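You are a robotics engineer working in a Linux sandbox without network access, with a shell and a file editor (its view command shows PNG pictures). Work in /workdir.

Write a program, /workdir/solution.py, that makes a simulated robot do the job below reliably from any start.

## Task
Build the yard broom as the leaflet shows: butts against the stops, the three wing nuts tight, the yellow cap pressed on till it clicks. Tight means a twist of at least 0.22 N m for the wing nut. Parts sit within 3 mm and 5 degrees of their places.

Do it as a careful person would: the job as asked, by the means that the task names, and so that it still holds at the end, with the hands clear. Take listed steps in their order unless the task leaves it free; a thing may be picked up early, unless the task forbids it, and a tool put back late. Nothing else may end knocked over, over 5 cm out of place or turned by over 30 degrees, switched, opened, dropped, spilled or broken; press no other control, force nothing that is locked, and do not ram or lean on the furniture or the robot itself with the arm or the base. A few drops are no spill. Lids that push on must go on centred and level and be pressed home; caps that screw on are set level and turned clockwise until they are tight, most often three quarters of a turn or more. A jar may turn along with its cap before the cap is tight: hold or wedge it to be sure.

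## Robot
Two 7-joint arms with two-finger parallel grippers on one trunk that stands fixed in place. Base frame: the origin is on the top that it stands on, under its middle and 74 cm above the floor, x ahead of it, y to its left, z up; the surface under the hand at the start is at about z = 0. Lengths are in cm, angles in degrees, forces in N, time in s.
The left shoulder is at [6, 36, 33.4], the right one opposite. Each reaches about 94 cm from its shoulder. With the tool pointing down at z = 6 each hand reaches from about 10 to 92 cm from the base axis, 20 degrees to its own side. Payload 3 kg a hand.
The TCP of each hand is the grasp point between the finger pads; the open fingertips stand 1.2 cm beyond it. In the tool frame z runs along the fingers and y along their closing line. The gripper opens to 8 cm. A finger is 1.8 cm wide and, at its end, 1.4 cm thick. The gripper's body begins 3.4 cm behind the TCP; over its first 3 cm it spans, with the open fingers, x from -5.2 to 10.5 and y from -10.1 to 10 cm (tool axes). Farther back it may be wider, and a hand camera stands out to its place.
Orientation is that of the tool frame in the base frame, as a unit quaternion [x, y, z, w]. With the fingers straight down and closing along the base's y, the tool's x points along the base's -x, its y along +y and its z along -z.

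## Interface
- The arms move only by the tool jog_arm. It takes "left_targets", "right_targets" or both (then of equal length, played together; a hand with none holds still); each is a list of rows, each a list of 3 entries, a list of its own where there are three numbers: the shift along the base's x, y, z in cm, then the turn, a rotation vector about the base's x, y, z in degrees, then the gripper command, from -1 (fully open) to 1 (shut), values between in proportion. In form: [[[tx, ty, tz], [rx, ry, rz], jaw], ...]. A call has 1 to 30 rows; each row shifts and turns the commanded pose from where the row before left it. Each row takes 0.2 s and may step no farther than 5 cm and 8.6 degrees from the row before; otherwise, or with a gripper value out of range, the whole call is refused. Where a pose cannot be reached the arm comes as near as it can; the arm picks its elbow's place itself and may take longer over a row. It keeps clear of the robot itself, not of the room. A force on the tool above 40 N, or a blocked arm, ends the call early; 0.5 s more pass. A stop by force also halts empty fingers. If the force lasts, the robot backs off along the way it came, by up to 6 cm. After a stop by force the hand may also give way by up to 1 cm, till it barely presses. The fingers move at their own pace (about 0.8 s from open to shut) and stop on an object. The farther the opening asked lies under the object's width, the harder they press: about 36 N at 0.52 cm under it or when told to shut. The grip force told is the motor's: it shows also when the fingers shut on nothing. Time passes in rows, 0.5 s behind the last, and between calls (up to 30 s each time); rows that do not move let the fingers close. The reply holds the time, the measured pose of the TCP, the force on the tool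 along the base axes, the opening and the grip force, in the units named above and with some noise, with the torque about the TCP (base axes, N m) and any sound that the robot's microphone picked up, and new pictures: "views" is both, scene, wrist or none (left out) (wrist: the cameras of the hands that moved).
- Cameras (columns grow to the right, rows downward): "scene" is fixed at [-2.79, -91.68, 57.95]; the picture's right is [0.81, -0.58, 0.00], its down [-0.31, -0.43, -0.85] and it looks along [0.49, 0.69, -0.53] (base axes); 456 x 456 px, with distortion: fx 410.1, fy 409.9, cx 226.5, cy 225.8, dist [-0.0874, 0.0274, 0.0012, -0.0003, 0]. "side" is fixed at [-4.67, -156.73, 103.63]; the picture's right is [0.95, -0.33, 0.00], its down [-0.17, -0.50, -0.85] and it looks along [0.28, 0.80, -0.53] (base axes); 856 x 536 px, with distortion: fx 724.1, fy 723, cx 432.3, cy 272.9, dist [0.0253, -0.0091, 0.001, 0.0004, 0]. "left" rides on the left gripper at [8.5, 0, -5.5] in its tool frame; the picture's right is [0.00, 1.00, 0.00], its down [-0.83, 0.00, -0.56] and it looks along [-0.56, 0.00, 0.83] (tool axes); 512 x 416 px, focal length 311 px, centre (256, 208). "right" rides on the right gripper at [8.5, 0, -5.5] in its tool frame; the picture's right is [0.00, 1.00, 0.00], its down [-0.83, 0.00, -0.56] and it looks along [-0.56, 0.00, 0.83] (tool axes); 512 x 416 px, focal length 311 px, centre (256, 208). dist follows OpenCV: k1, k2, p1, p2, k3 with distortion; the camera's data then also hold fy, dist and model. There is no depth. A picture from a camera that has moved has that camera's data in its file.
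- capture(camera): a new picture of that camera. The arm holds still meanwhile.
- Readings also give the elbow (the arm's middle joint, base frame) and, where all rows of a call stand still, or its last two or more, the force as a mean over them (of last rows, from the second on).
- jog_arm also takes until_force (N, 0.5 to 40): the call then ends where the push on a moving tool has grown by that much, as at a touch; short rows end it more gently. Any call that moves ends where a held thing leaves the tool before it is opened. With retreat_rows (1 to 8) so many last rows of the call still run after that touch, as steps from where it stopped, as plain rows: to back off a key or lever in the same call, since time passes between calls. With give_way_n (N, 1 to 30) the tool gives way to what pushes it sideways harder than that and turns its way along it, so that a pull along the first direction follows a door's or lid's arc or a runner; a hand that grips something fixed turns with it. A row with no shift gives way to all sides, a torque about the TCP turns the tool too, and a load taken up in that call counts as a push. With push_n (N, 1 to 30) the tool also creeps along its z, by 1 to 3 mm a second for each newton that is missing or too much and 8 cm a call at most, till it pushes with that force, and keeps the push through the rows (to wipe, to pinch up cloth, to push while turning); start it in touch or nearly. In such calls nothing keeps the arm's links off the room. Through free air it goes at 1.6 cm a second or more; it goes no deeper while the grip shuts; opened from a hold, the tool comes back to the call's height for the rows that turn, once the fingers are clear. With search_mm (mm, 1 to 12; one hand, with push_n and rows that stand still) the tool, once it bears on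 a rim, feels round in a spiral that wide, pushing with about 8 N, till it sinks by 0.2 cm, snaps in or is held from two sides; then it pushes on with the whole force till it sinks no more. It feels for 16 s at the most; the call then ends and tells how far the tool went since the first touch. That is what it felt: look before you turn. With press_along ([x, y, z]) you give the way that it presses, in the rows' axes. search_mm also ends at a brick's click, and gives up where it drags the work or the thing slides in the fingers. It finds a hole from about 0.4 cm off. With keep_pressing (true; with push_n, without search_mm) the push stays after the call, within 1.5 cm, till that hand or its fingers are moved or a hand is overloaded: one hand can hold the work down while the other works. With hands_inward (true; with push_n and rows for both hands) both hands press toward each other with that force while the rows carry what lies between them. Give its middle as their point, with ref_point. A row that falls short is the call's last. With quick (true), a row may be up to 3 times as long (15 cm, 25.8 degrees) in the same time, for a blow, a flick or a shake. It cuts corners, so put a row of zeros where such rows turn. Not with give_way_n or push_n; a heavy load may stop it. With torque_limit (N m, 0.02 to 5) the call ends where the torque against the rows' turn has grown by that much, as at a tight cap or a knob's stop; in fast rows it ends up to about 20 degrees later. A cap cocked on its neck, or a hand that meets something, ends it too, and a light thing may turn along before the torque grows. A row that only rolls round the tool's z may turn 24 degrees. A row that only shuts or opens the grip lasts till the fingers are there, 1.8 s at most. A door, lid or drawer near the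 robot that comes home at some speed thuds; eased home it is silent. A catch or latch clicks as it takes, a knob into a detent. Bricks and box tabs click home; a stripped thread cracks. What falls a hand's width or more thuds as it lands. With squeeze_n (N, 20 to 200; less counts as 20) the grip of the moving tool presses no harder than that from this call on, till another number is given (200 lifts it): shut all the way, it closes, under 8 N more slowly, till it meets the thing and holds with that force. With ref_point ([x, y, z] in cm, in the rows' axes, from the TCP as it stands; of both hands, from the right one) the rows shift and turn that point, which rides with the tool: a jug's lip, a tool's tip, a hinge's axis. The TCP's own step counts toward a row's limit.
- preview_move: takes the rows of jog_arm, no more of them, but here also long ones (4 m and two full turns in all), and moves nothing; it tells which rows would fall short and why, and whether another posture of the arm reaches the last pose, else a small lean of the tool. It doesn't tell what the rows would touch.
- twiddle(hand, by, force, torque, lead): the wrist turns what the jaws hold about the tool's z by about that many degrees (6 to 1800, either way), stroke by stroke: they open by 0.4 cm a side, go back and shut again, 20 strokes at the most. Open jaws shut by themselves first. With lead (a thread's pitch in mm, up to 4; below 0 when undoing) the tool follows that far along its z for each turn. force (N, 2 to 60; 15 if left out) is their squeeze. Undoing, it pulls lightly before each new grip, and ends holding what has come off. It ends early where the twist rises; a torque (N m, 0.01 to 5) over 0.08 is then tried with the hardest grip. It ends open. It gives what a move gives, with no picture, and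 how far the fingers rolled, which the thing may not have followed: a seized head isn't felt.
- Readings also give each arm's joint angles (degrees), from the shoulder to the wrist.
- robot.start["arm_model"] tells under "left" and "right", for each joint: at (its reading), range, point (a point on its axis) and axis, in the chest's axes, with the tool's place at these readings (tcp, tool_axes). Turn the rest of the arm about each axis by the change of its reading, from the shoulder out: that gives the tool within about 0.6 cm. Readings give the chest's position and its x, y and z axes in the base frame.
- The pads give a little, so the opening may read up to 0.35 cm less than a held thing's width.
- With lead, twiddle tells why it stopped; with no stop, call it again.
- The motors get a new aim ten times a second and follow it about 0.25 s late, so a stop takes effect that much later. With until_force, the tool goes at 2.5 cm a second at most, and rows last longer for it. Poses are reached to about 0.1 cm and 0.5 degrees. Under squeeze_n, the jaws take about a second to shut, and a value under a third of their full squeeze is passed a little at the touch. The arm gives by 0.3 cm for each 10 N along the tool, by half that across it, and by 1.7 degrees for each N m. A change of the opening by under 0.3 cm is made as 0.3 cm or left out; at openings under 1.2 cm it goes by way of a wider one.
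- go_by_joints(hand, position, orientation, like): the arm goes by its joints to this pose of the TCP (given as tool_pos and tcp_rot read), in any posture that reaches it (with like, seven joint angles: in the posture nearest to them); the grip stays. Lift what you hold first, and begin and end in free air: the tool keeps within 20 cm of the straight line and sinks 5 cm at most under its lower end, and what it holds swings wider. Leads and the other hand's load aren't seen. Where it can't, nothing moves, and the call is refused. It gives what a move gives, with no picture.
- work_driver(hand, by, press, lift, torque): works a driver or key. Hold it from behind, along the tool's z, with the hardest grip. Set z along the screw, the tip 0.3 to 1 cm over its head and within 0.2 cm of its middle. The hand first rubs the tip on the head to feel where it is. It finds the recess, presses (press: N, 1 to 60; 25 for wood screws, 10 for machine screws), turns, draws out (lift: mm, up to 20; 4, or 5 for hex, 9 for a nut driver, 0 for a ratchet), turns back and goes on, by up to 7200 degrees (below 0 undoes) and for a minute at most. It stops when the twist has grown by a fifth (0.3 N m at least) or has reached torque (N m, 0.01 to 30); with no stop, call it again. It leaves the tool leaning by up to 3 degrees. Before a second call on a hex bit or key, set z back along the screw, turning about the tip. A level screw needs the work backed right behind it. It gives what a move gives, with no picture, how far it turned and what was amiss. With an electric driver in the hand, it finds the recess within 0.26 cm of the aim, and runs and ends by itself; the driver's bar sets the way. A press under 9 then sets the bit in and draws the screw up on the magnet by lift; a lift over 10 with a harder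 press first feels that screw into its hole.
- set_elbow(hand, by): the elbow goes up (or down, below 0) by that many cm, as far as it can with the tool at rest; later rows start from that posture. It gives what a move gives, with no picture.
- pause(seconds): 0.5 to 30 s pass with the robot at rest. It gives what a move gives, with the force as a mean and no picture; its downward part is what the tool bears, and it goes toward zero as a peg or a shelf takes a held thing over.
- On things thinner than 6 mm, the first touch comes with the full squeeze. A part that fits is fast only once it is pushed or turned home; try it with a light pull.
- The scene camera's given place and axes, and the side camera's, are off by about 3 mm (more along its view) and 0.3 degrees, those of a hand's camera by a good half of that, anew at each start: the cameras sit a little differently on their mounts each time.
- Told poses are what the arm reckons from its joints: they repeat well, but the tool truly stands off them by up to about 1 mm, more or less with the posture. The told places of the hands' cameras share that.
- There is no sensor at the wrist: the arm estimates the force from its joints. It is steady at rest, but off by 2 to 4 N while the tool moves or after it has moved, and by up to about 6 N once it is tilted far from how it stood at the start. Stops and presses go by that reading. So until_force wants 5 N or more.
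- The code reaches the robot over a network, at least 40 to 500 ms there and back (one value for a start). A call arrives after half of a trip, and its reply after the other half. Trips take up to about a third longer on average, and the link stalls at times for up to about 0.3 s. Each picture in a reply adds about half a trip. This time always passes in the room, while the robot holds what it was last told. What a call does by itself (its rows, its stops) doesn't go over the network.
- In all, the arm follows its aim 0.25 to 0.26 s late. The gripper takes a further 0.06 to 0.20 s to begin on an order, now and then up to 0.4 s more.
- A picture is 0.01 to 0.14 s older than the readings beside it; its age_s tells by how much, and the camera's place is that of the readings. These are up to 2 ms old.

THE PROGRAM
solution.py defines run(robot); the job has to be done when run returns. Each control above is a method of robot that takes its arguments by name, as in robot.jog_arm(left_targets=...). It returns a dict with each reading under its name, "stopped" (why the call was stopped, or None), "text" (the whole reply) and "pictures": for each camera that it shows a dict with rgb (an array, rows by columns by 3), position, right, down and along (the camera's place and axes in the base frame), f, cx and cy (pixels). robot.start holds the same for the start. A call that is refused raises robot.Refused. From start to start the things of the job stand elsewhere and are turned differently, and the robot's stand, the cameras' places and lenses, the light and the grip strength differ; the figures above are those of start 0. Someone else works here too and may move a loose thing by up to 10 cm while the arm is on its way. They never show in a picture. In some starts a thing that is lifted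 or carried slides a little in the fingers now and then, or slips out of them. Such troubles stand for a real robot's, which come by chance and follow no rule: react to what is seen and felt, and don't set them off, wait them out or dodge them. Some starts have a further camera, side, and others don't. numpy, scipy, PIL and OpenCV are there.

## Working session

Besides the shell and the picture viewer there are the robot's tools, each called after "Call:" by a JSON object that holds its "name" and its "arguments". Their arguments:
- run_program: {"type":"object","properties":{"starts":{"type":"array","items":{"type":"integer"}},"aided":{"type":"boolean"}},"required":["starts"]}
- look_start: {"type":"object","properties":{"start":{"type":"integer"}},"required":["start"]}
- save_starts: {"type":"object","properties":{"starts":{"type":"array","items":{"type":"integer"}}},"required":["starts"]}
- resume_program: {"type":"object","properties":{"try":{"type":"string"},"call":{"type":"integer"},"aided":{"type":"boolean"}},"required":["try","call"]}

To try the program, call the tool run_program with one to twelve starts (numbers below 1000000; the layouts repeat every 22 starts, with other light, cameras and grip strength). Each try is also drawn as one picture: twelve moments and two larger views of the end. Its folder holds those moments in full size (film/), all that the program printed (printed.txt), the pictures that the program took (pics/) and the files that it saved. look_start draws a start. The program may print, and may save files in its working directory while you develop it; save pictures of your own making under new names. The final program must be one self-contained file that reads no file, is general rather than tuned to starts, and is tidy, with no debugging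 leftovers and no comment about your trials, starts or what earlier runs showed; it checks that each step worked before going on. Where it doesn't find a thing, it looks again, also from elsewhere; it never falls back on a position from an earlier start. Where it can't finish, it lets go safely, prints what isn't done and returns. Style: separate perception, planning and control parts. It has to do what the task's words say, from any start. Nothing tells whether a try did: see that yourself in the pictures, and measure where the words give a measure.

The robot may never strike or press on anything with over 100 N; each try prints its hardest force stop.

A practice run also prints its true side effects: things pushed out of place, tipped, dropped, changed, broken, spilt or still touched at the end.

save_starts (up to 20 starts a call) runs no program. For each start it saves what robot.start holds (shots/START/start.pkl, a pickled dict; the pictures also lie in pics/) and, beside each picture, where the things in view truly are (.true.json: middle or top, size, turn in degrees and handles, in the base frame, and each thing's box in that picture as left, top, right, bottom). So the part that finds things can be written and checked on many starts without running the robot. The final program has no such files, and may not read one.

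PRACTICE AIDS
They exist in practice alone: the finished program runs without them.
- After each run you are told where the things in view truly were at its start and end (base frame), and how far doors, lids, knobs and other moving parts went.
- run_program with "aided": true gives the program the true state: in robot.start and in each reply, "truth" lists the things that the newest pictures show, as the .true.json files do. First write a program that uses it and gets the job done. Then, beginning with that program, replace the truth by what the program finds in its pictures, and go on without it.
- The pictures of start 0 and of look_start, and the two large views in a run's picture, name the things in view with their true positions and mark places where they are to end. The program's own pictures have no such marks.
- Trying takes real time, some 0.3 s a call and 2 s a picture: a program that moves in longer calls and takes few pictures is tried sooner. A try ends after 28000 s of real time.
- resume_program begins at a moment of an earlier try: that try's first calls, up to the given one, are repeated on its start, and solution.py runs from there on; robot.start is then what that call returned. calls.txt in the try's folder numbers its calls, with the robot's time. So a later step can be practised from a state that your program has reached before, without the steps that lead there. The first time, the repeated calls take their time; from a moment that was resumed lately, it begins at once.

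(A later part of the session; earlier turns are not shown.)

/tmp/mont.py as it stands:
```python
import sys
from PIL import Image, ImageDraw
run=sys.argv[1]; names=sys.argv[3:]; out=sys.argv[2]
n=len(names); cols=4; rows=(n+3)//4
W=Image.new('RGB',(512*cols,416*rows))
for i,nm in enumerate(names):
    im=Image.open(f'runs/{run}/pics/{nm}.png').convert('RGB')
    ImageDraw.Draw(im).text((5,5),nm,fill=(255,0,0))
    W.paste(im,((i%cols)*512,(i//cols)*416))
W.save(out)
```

View /tmp/a.png

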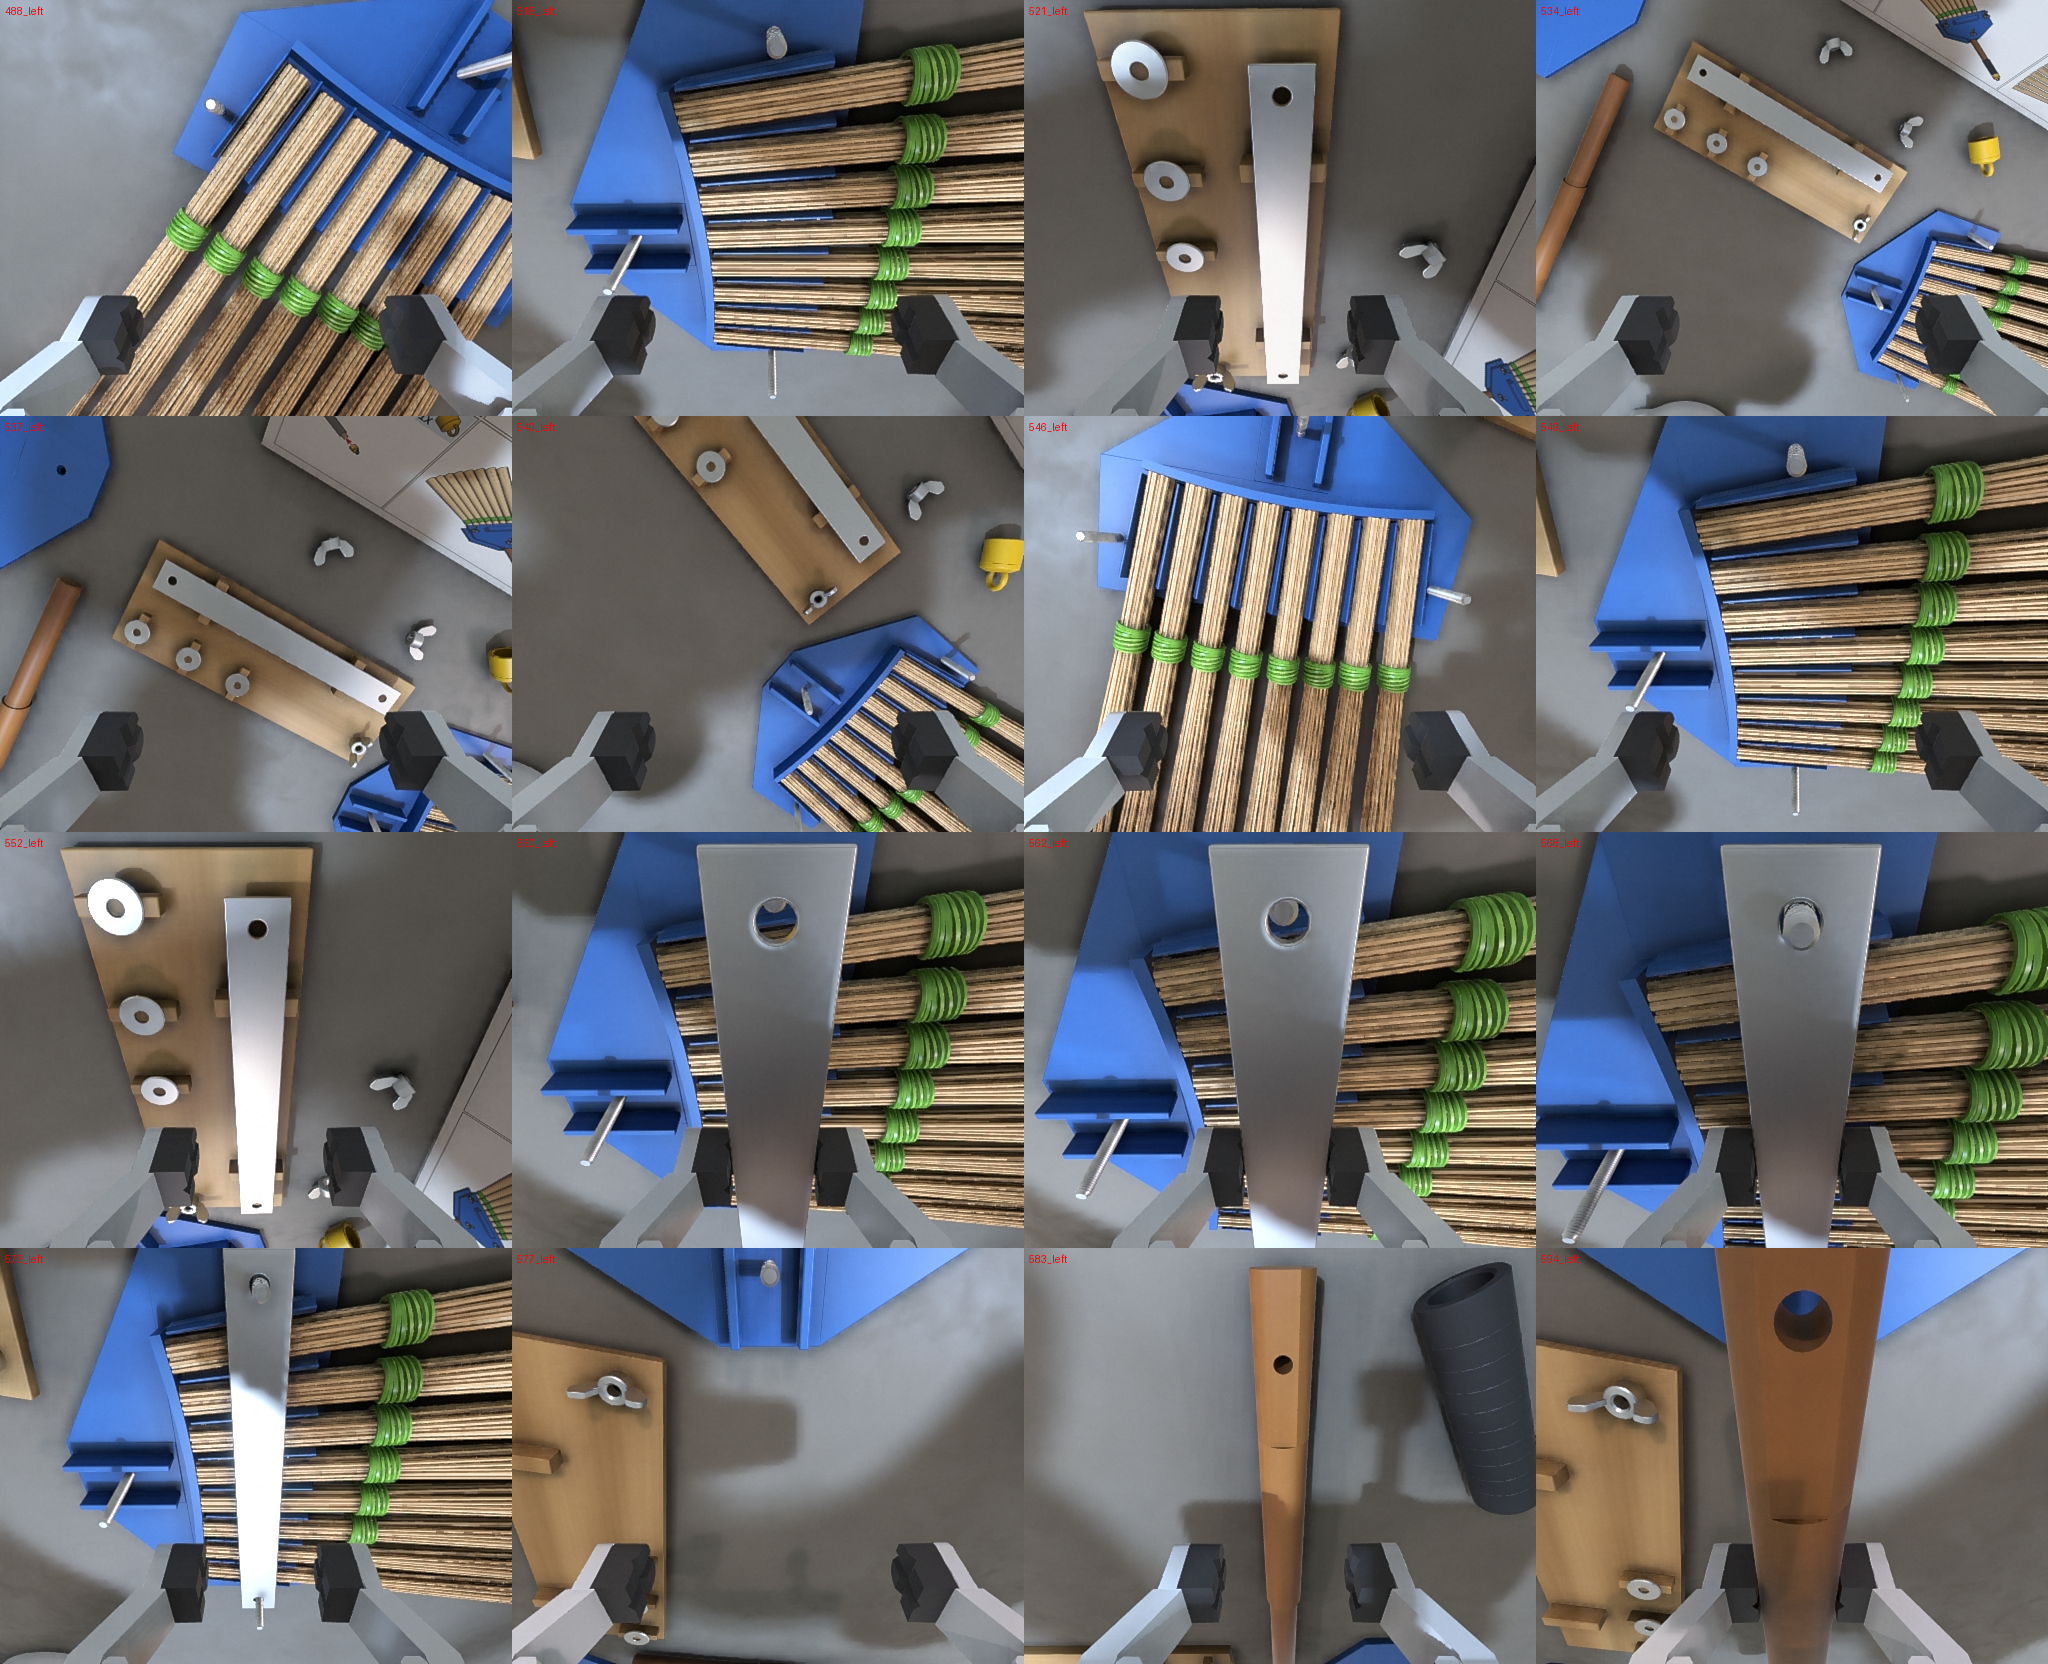

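View /tmp/b.png

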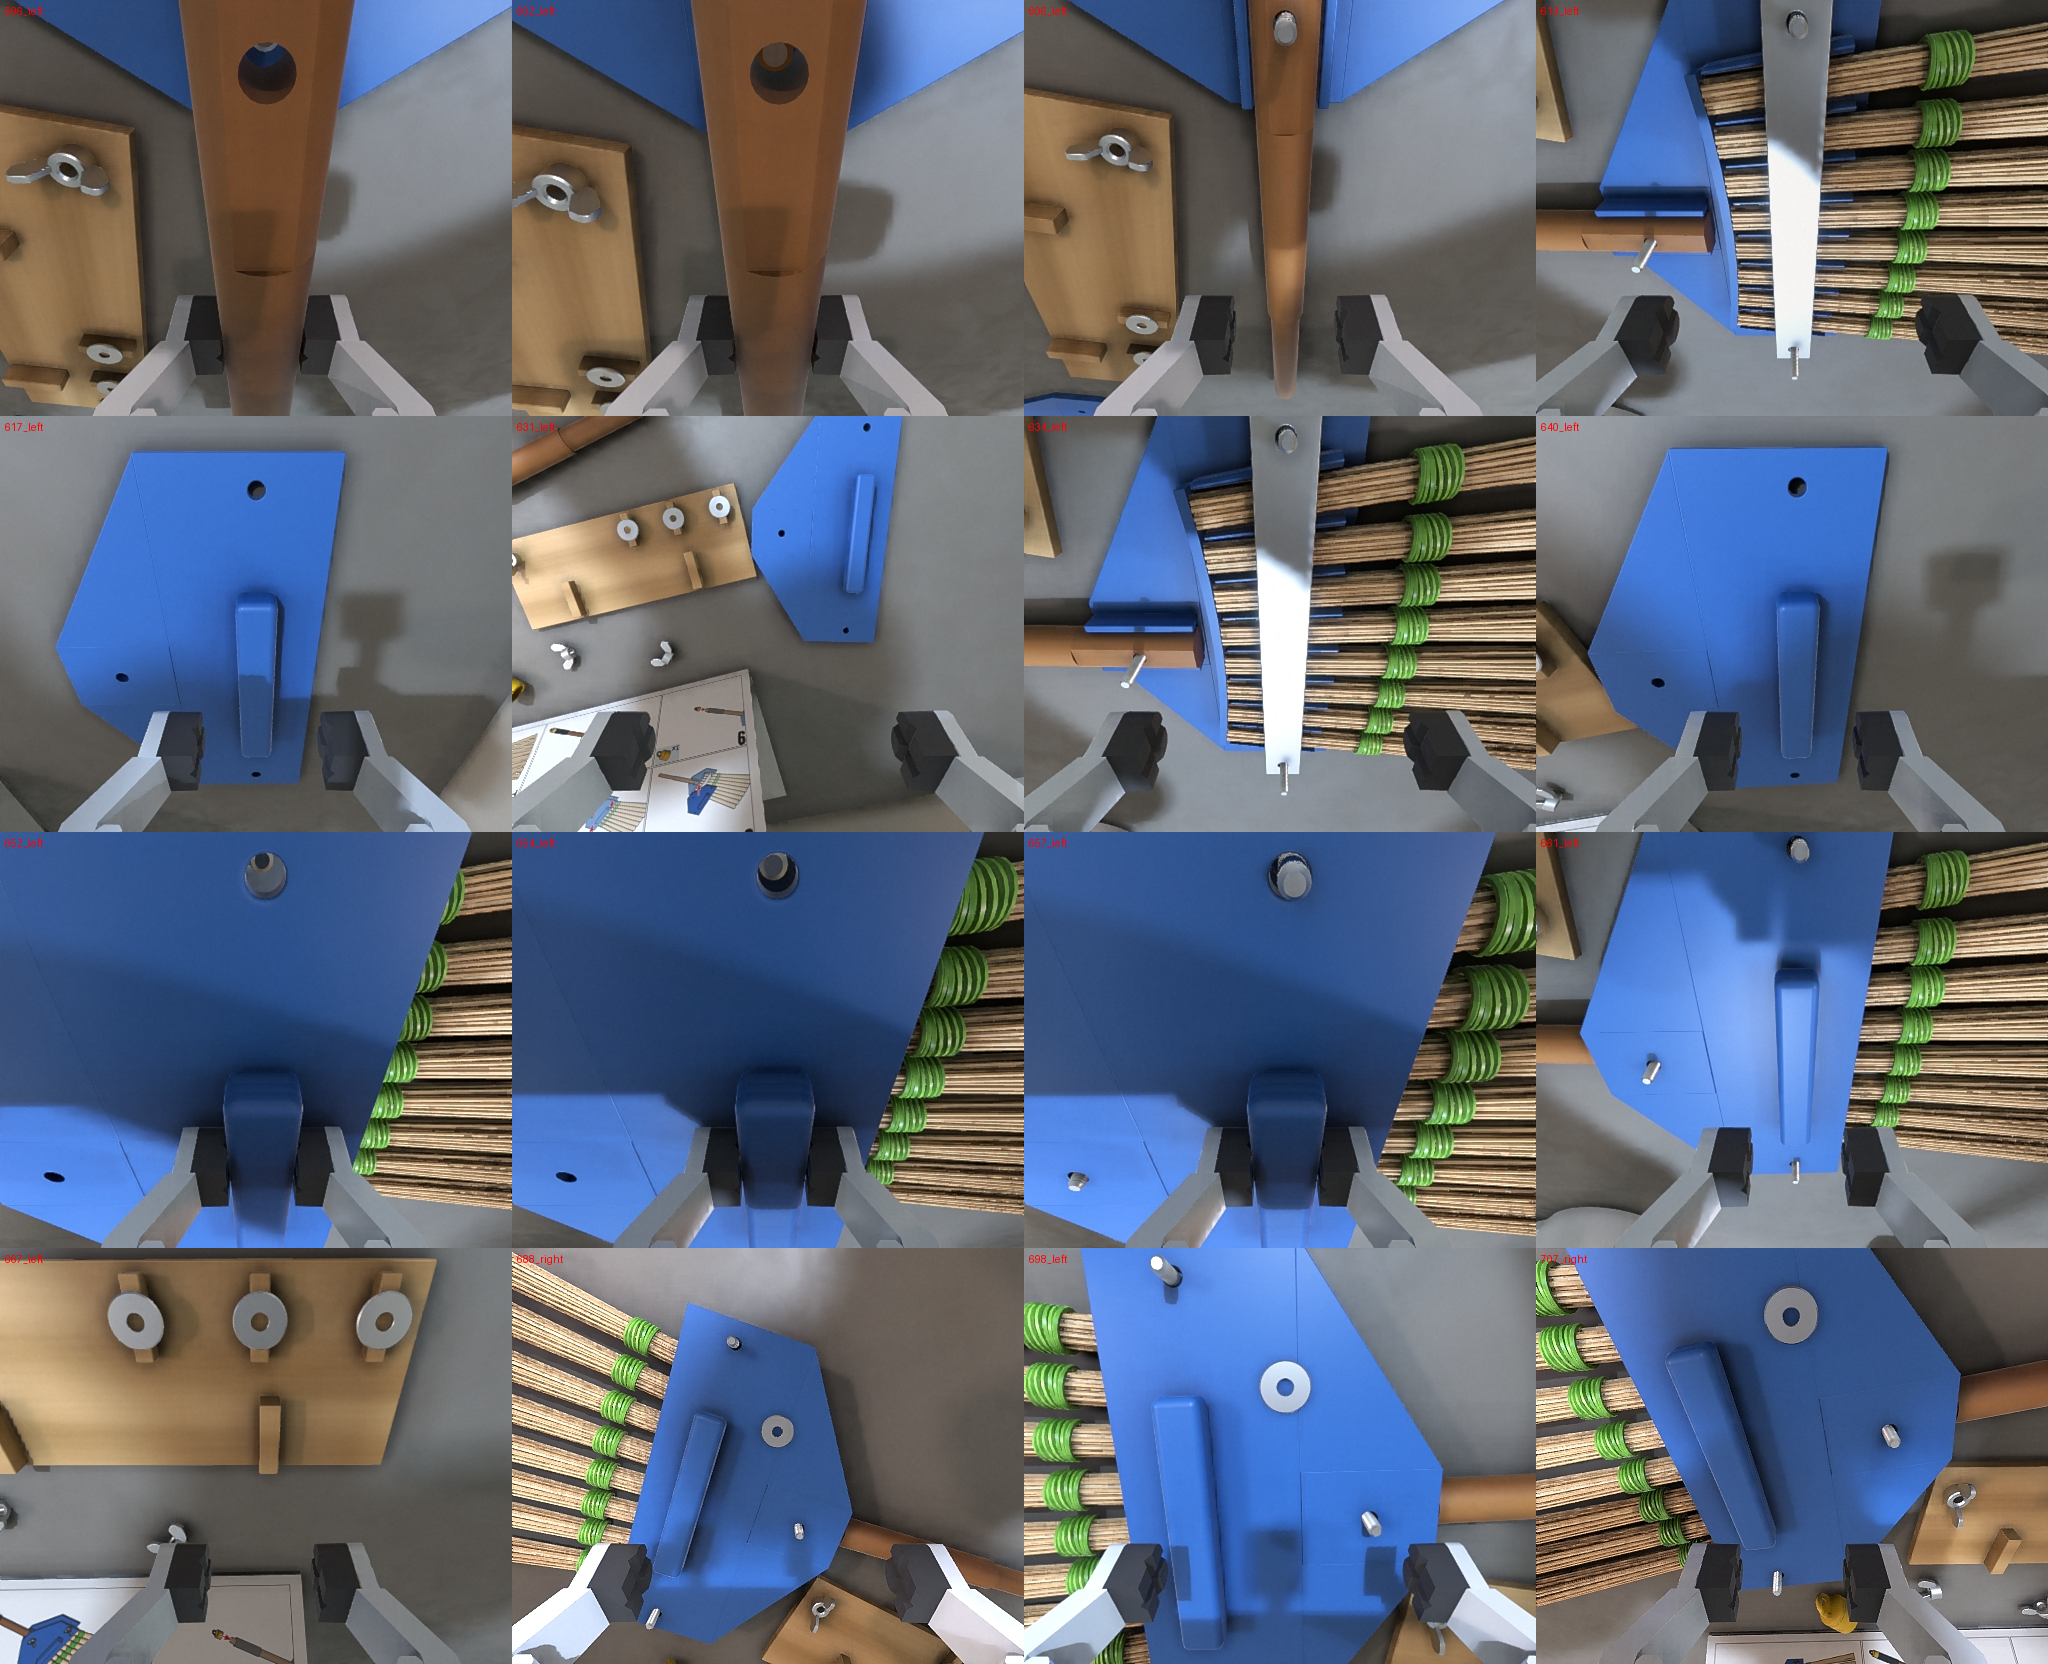

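```bash
cd /workdir && python3 /tmp/mont.py 052_start128 /tmp/a.png 790_left 845_left 858_left 863_left 878_left 884_left 895_left 901_left 1091_left 1126_left 1156_left 1186_left 1237_left 1259_left 1285_left 1287_left
python3 /tmp/mont.py 052_start128 /tmp/b.png 1341_right 1357_left 1379_left 1382_left 1423_left 1433_right 1455_right 1489_left 1560_left 1577_right 1587_right 1623_right 1633_right 1657_left 1660_left 1668_left
```

```text
(no output)
```

View /tmp/a.png

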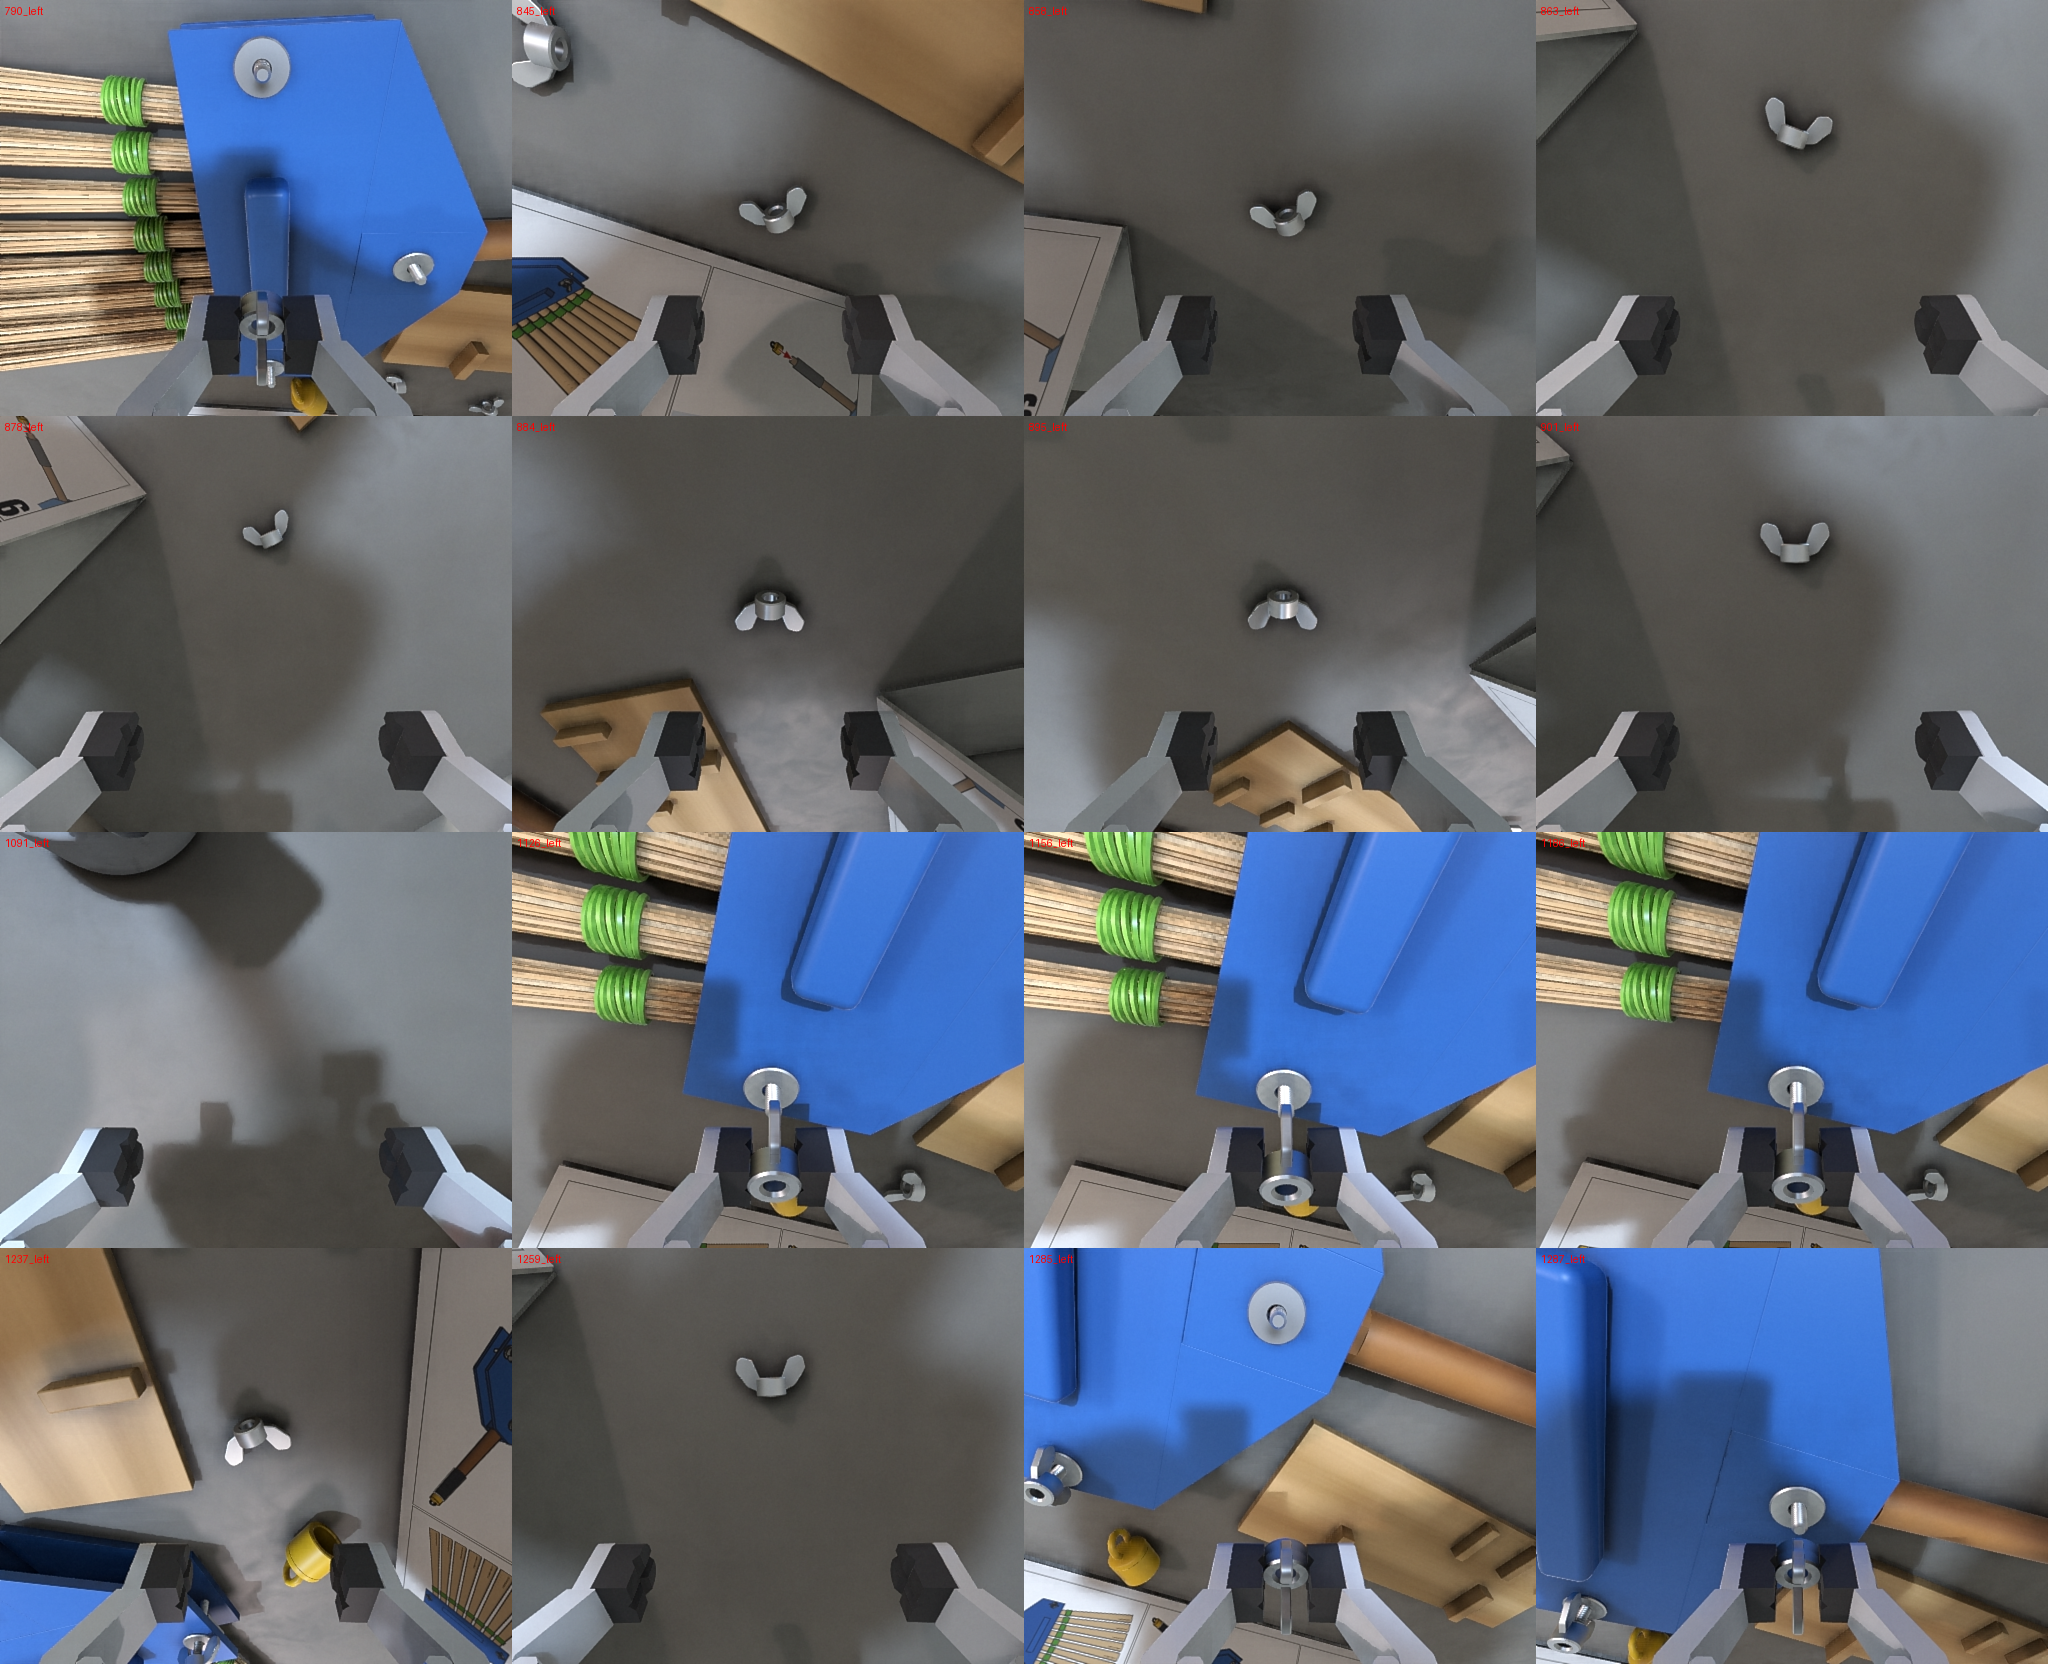

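View /tmp/b.png

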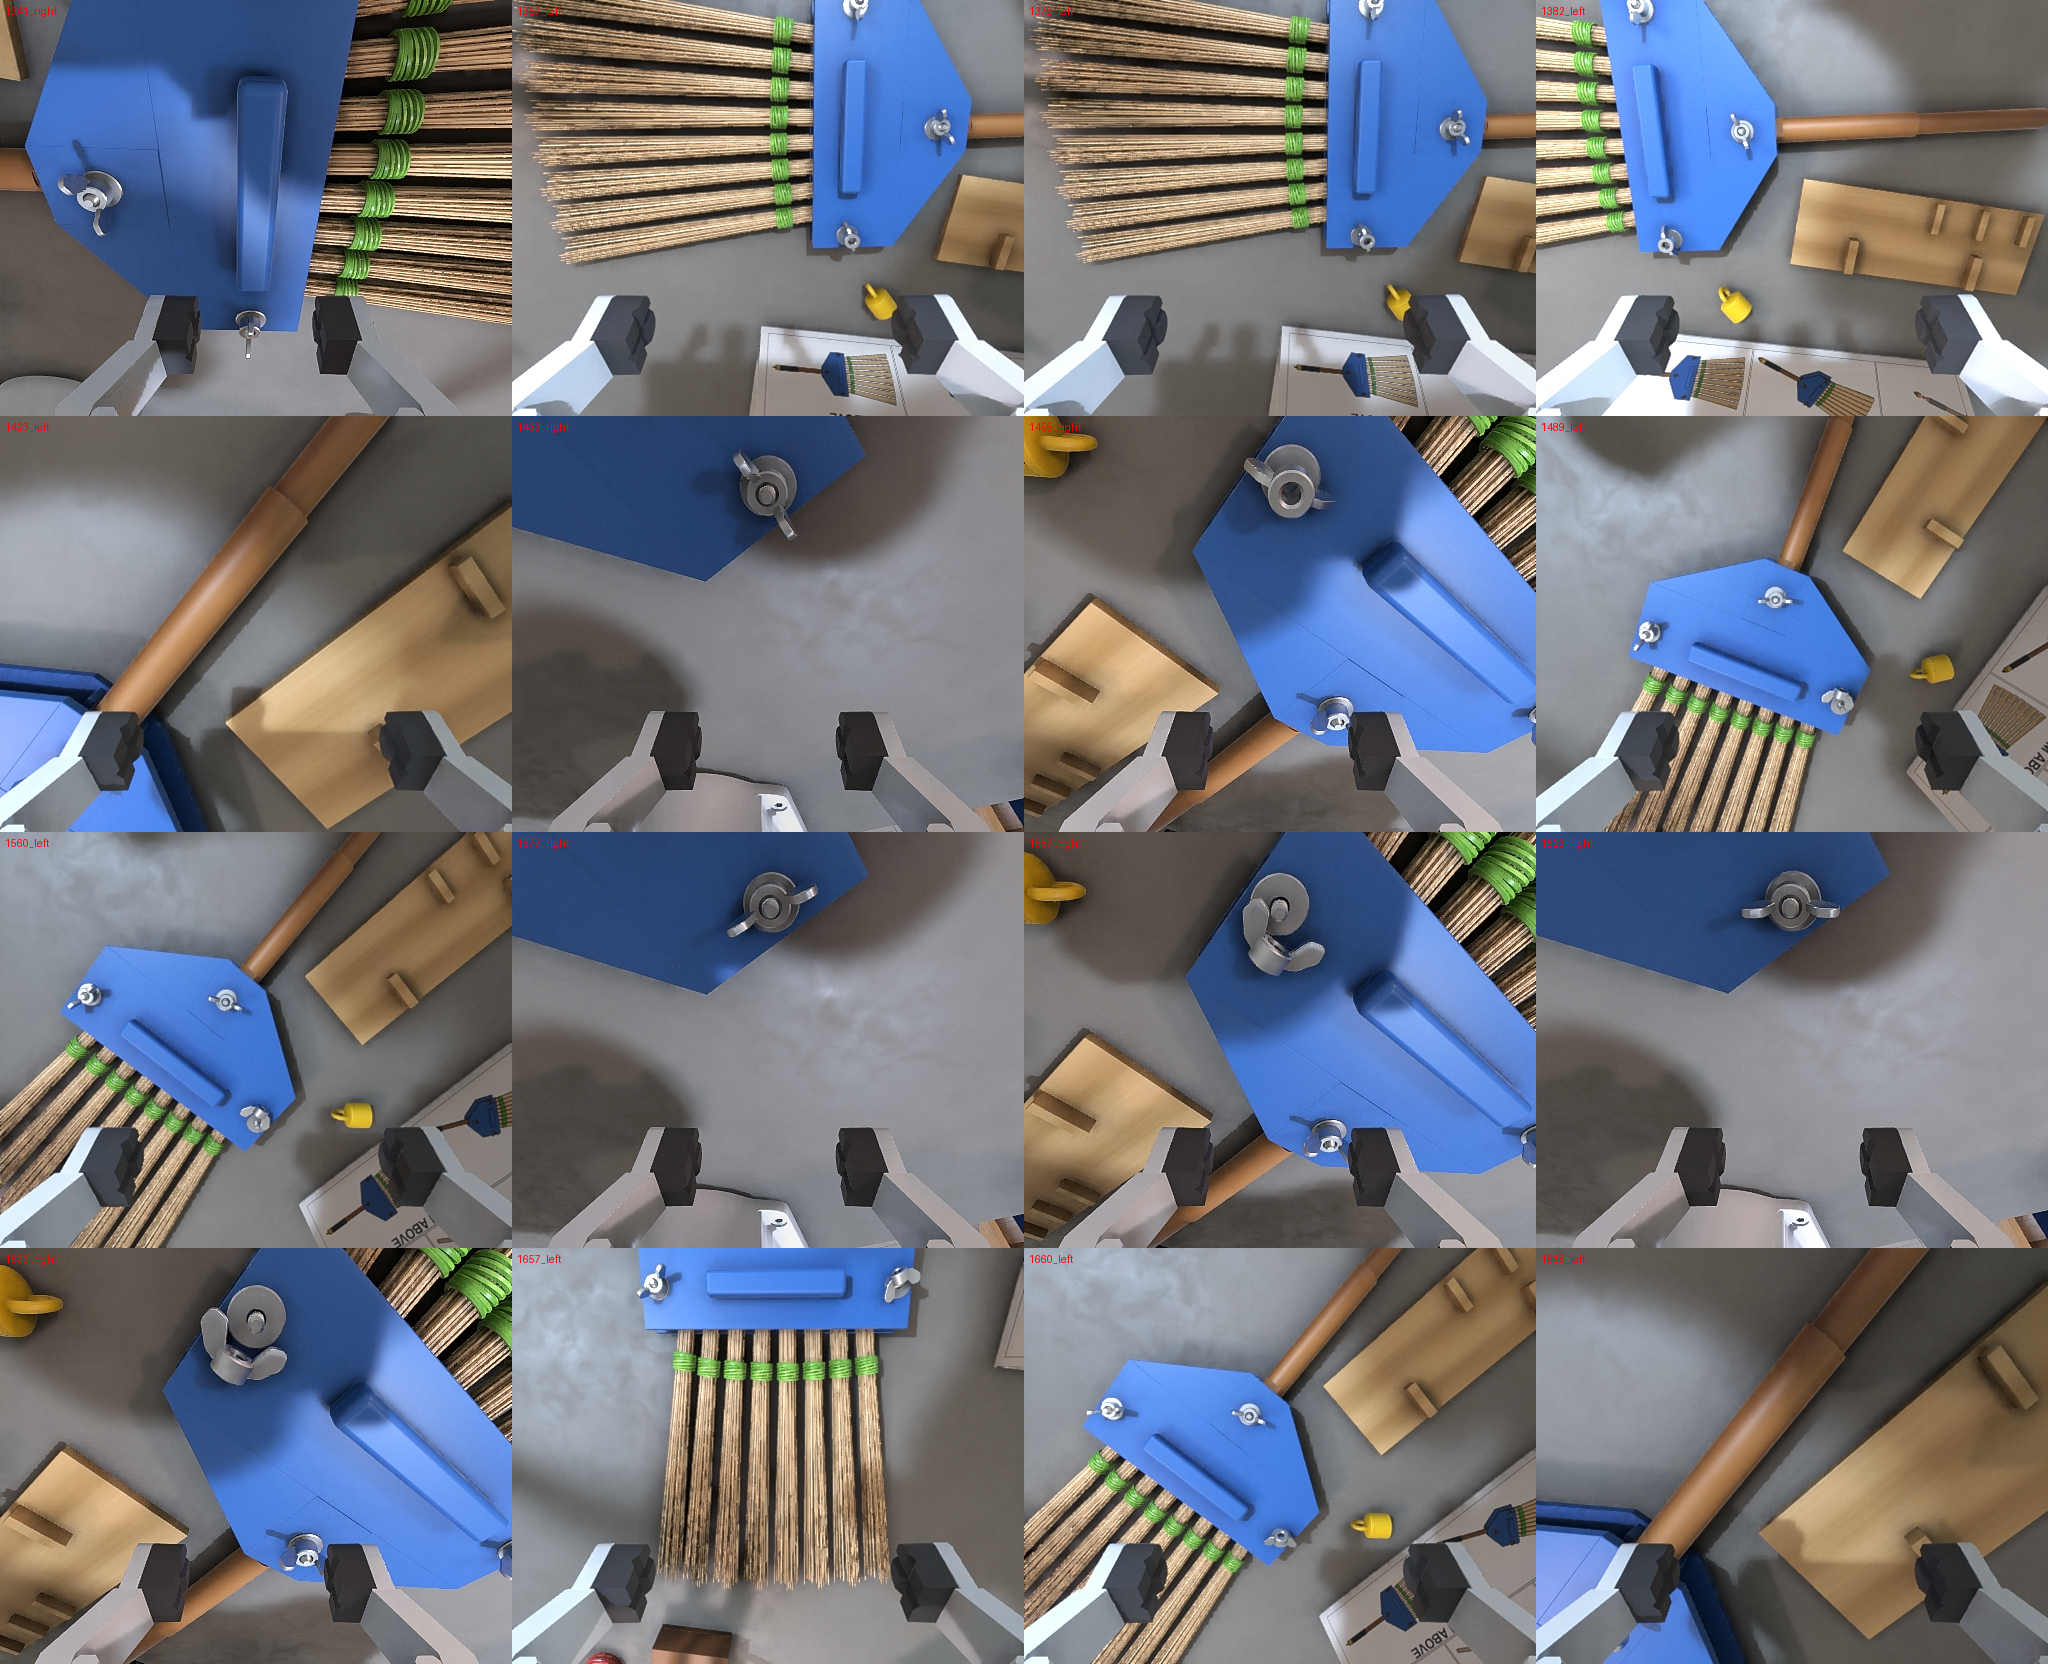

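```bash
cd /workdir && grep -n -i "nut" src/p10* src/p20* src/p30* src/p40* src/p50* src/p60* | cut -c1-210
```

```text
src/p10_shapes.py:28:# Wing nut: origin on its underside, z along the thread, the wings along x. Lying on both wings, its thread dips.
src/p10_shapes.py:29:BOSS_RADIUS, BOSS_HEIGHT, WING_HALF, NUT_DIP = 0.7, 0.9, 0.14, 29.0
src/p10_shapes.py:189:def nut_shape(eye):
src/p30_find.py:81:def lying_nut(spot, yaw, dip=0.0, roll=0.0):
src/p30_find.py:82:    """The pose of a nut on its side, with the top of its boss over this spot of the floor and its thread along yaw."""
src/p30_find.py:87:def nut_rest(pose, floor=0.0):
src/p30_find.py:88:    """How a nut comes to rest from this pose: on its base, on the side of its boss, or on boss and wings."""
src/p30_find.py:91:    return lying_nut((*pose(BOSS_HEIGHT * EZ)[:2], floor), heading(pose.R[:, 2]), NUT_DIP * (pose.R[2, 2] < -0.25))
src/p30_find.py:340:def fit_nut(spot, floor, views, axis=0 * EZ):
src/p30_find.py:341:    """The best fit of a nut that stands or lies near this spot, on a floor of this height."""
src/p30_find.py:344:             ([lying_nut(spot, yaw, 0, roll) for yaw in yaws for roll in (-16, 0, 16)], aslant),
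src/p30_find.py:345:             ([lying_nut(spot, yaw, NUT_DIP) for yaw in yaws], (0.2, 0.1, 0.2, 1, 6, 3))]
src/p30_find.py:348:    fits = [likeness(nut_shape, fit_pose(nut_shape, guess, views, slack, FINE), core, views) for poses, slack in rests
src/p30_find.py:349:            for guess in search_pose(nut_shape, poses, views, level_shifts(1.4, 0.1), keep=4)]
src/p30_find.py:351:    return best._replace(pose=nut_rest(best.pose, floor))
src/p30_find.py:435:    """The heading of the wings of a nut that stands at this point."""
src/p30_find.py:436:    guesses = search_pose(nut_shape, [Pose(point, turn(yaw * EZ)) for yaw in range(0, 180, 4)], [view],
src/p30_find.py:438:    return best_fit(nut_shape, guesses, [view], (0.1, 0.1, 0.1, 0, 0, 4), reaches=FINE).pose.yaw
src/p40_plan.py:23:NUT_GRIP, WING_CLEARANCE = FINGERTIP + 0.35, 4.6
src/p40_plan.py:348:def nut_grasps(pose):
src/p40_plan.py:349:    """An upright nut is taken by its boss; a lying one by its wing tips, so as to be stood up or, if it dips, laid flat.
src/p40_plan.py:370:    tippings = (((180, 0, -NUT_DIP), (0, 0, NUT_DIP), (180, 15, 15 - NUT_DIP), (0, -15, NUT_DIP - 15)) if dips
src/p40_plan.py:430:    """Where washer and nut meet on each stud."""
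src/p40_plan.py:457:NUT = Kind("wing nut", [Solid((-0.6, -0.6, 0), (0.6, 0.6, BOSS_HEIGHT)), Solid((-1.5, 0, 1.0), (1.5, 0, 1.7), 0.2)],
src/p40_plan.py:458:           nut_shape, fit_nut, nut_grasps, nut_rest, on_studs())
src/p40_plan.py:480:SMALL_PARTS = (WASHER, NUT)
src/p40_plan.py:483:         (WASHER, 3, HEAD_ROOM), (NUT, 3, TAIL_ROOM), (GRIP, 1, TAIL_ROOM), (CAP, 1, TAIL_ROOM)]
src/p40_plan.py:631:        """The arms that can give a nut in this seat half a turn at a stroke, the one with most ease first."""
src/p40_plan.py:632:        fixed, spot = Obstacles(self.fixtures), self.site(seat.p + NUT_GRIP * EZ)
src/p40_plan.py:638:        """Whether one arm can work at the handle, and beyond its end, while the other holds the cover and turns the nuts."""
src/p40_plan.py:640:        handle, seats = self.site @ HANDLE.seats[0], NUT.seats[::6]
src/p40_plan.py:644:                   for spot in (self.site(seat.p + NUT_GRIP * EZ) for seat in seats) for yaw in range(-90, 91, 45)]
src/p40_plan.py:688:        """The heights on which a small thing near this spot may lie. A nut may have fallen on its stud."""
src/p40_plan.py:856:        arms = self.turners(seats[0]) if thing.kind is NUT else self.team()[:1] if thing.kind in (GRIP, CAP) else self.arms
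src/p40_plan.py:893:                costs = ((base - np.minimum(spare, 5.0 if thing.kind is NUT else 2.5))[spare > 0] + grasp.cost + number / 4
src/p40_plan.py:993:            rooms = self.rooms(thing.kind) if thing.kind in (WASHER, NUT, GRIP, CAP) else self.rooms(SHELL)
src/p60_handle.py:74:        Washers and nuts show only as specks from afar, so each new speck gets a close look, the nearest first.
src/p60_handle.py:179:        there = fit.share > (0.35 if thing.kind is COVER and thing.seat or thing.kind in (NUT, GRIP) else 0.45)
```

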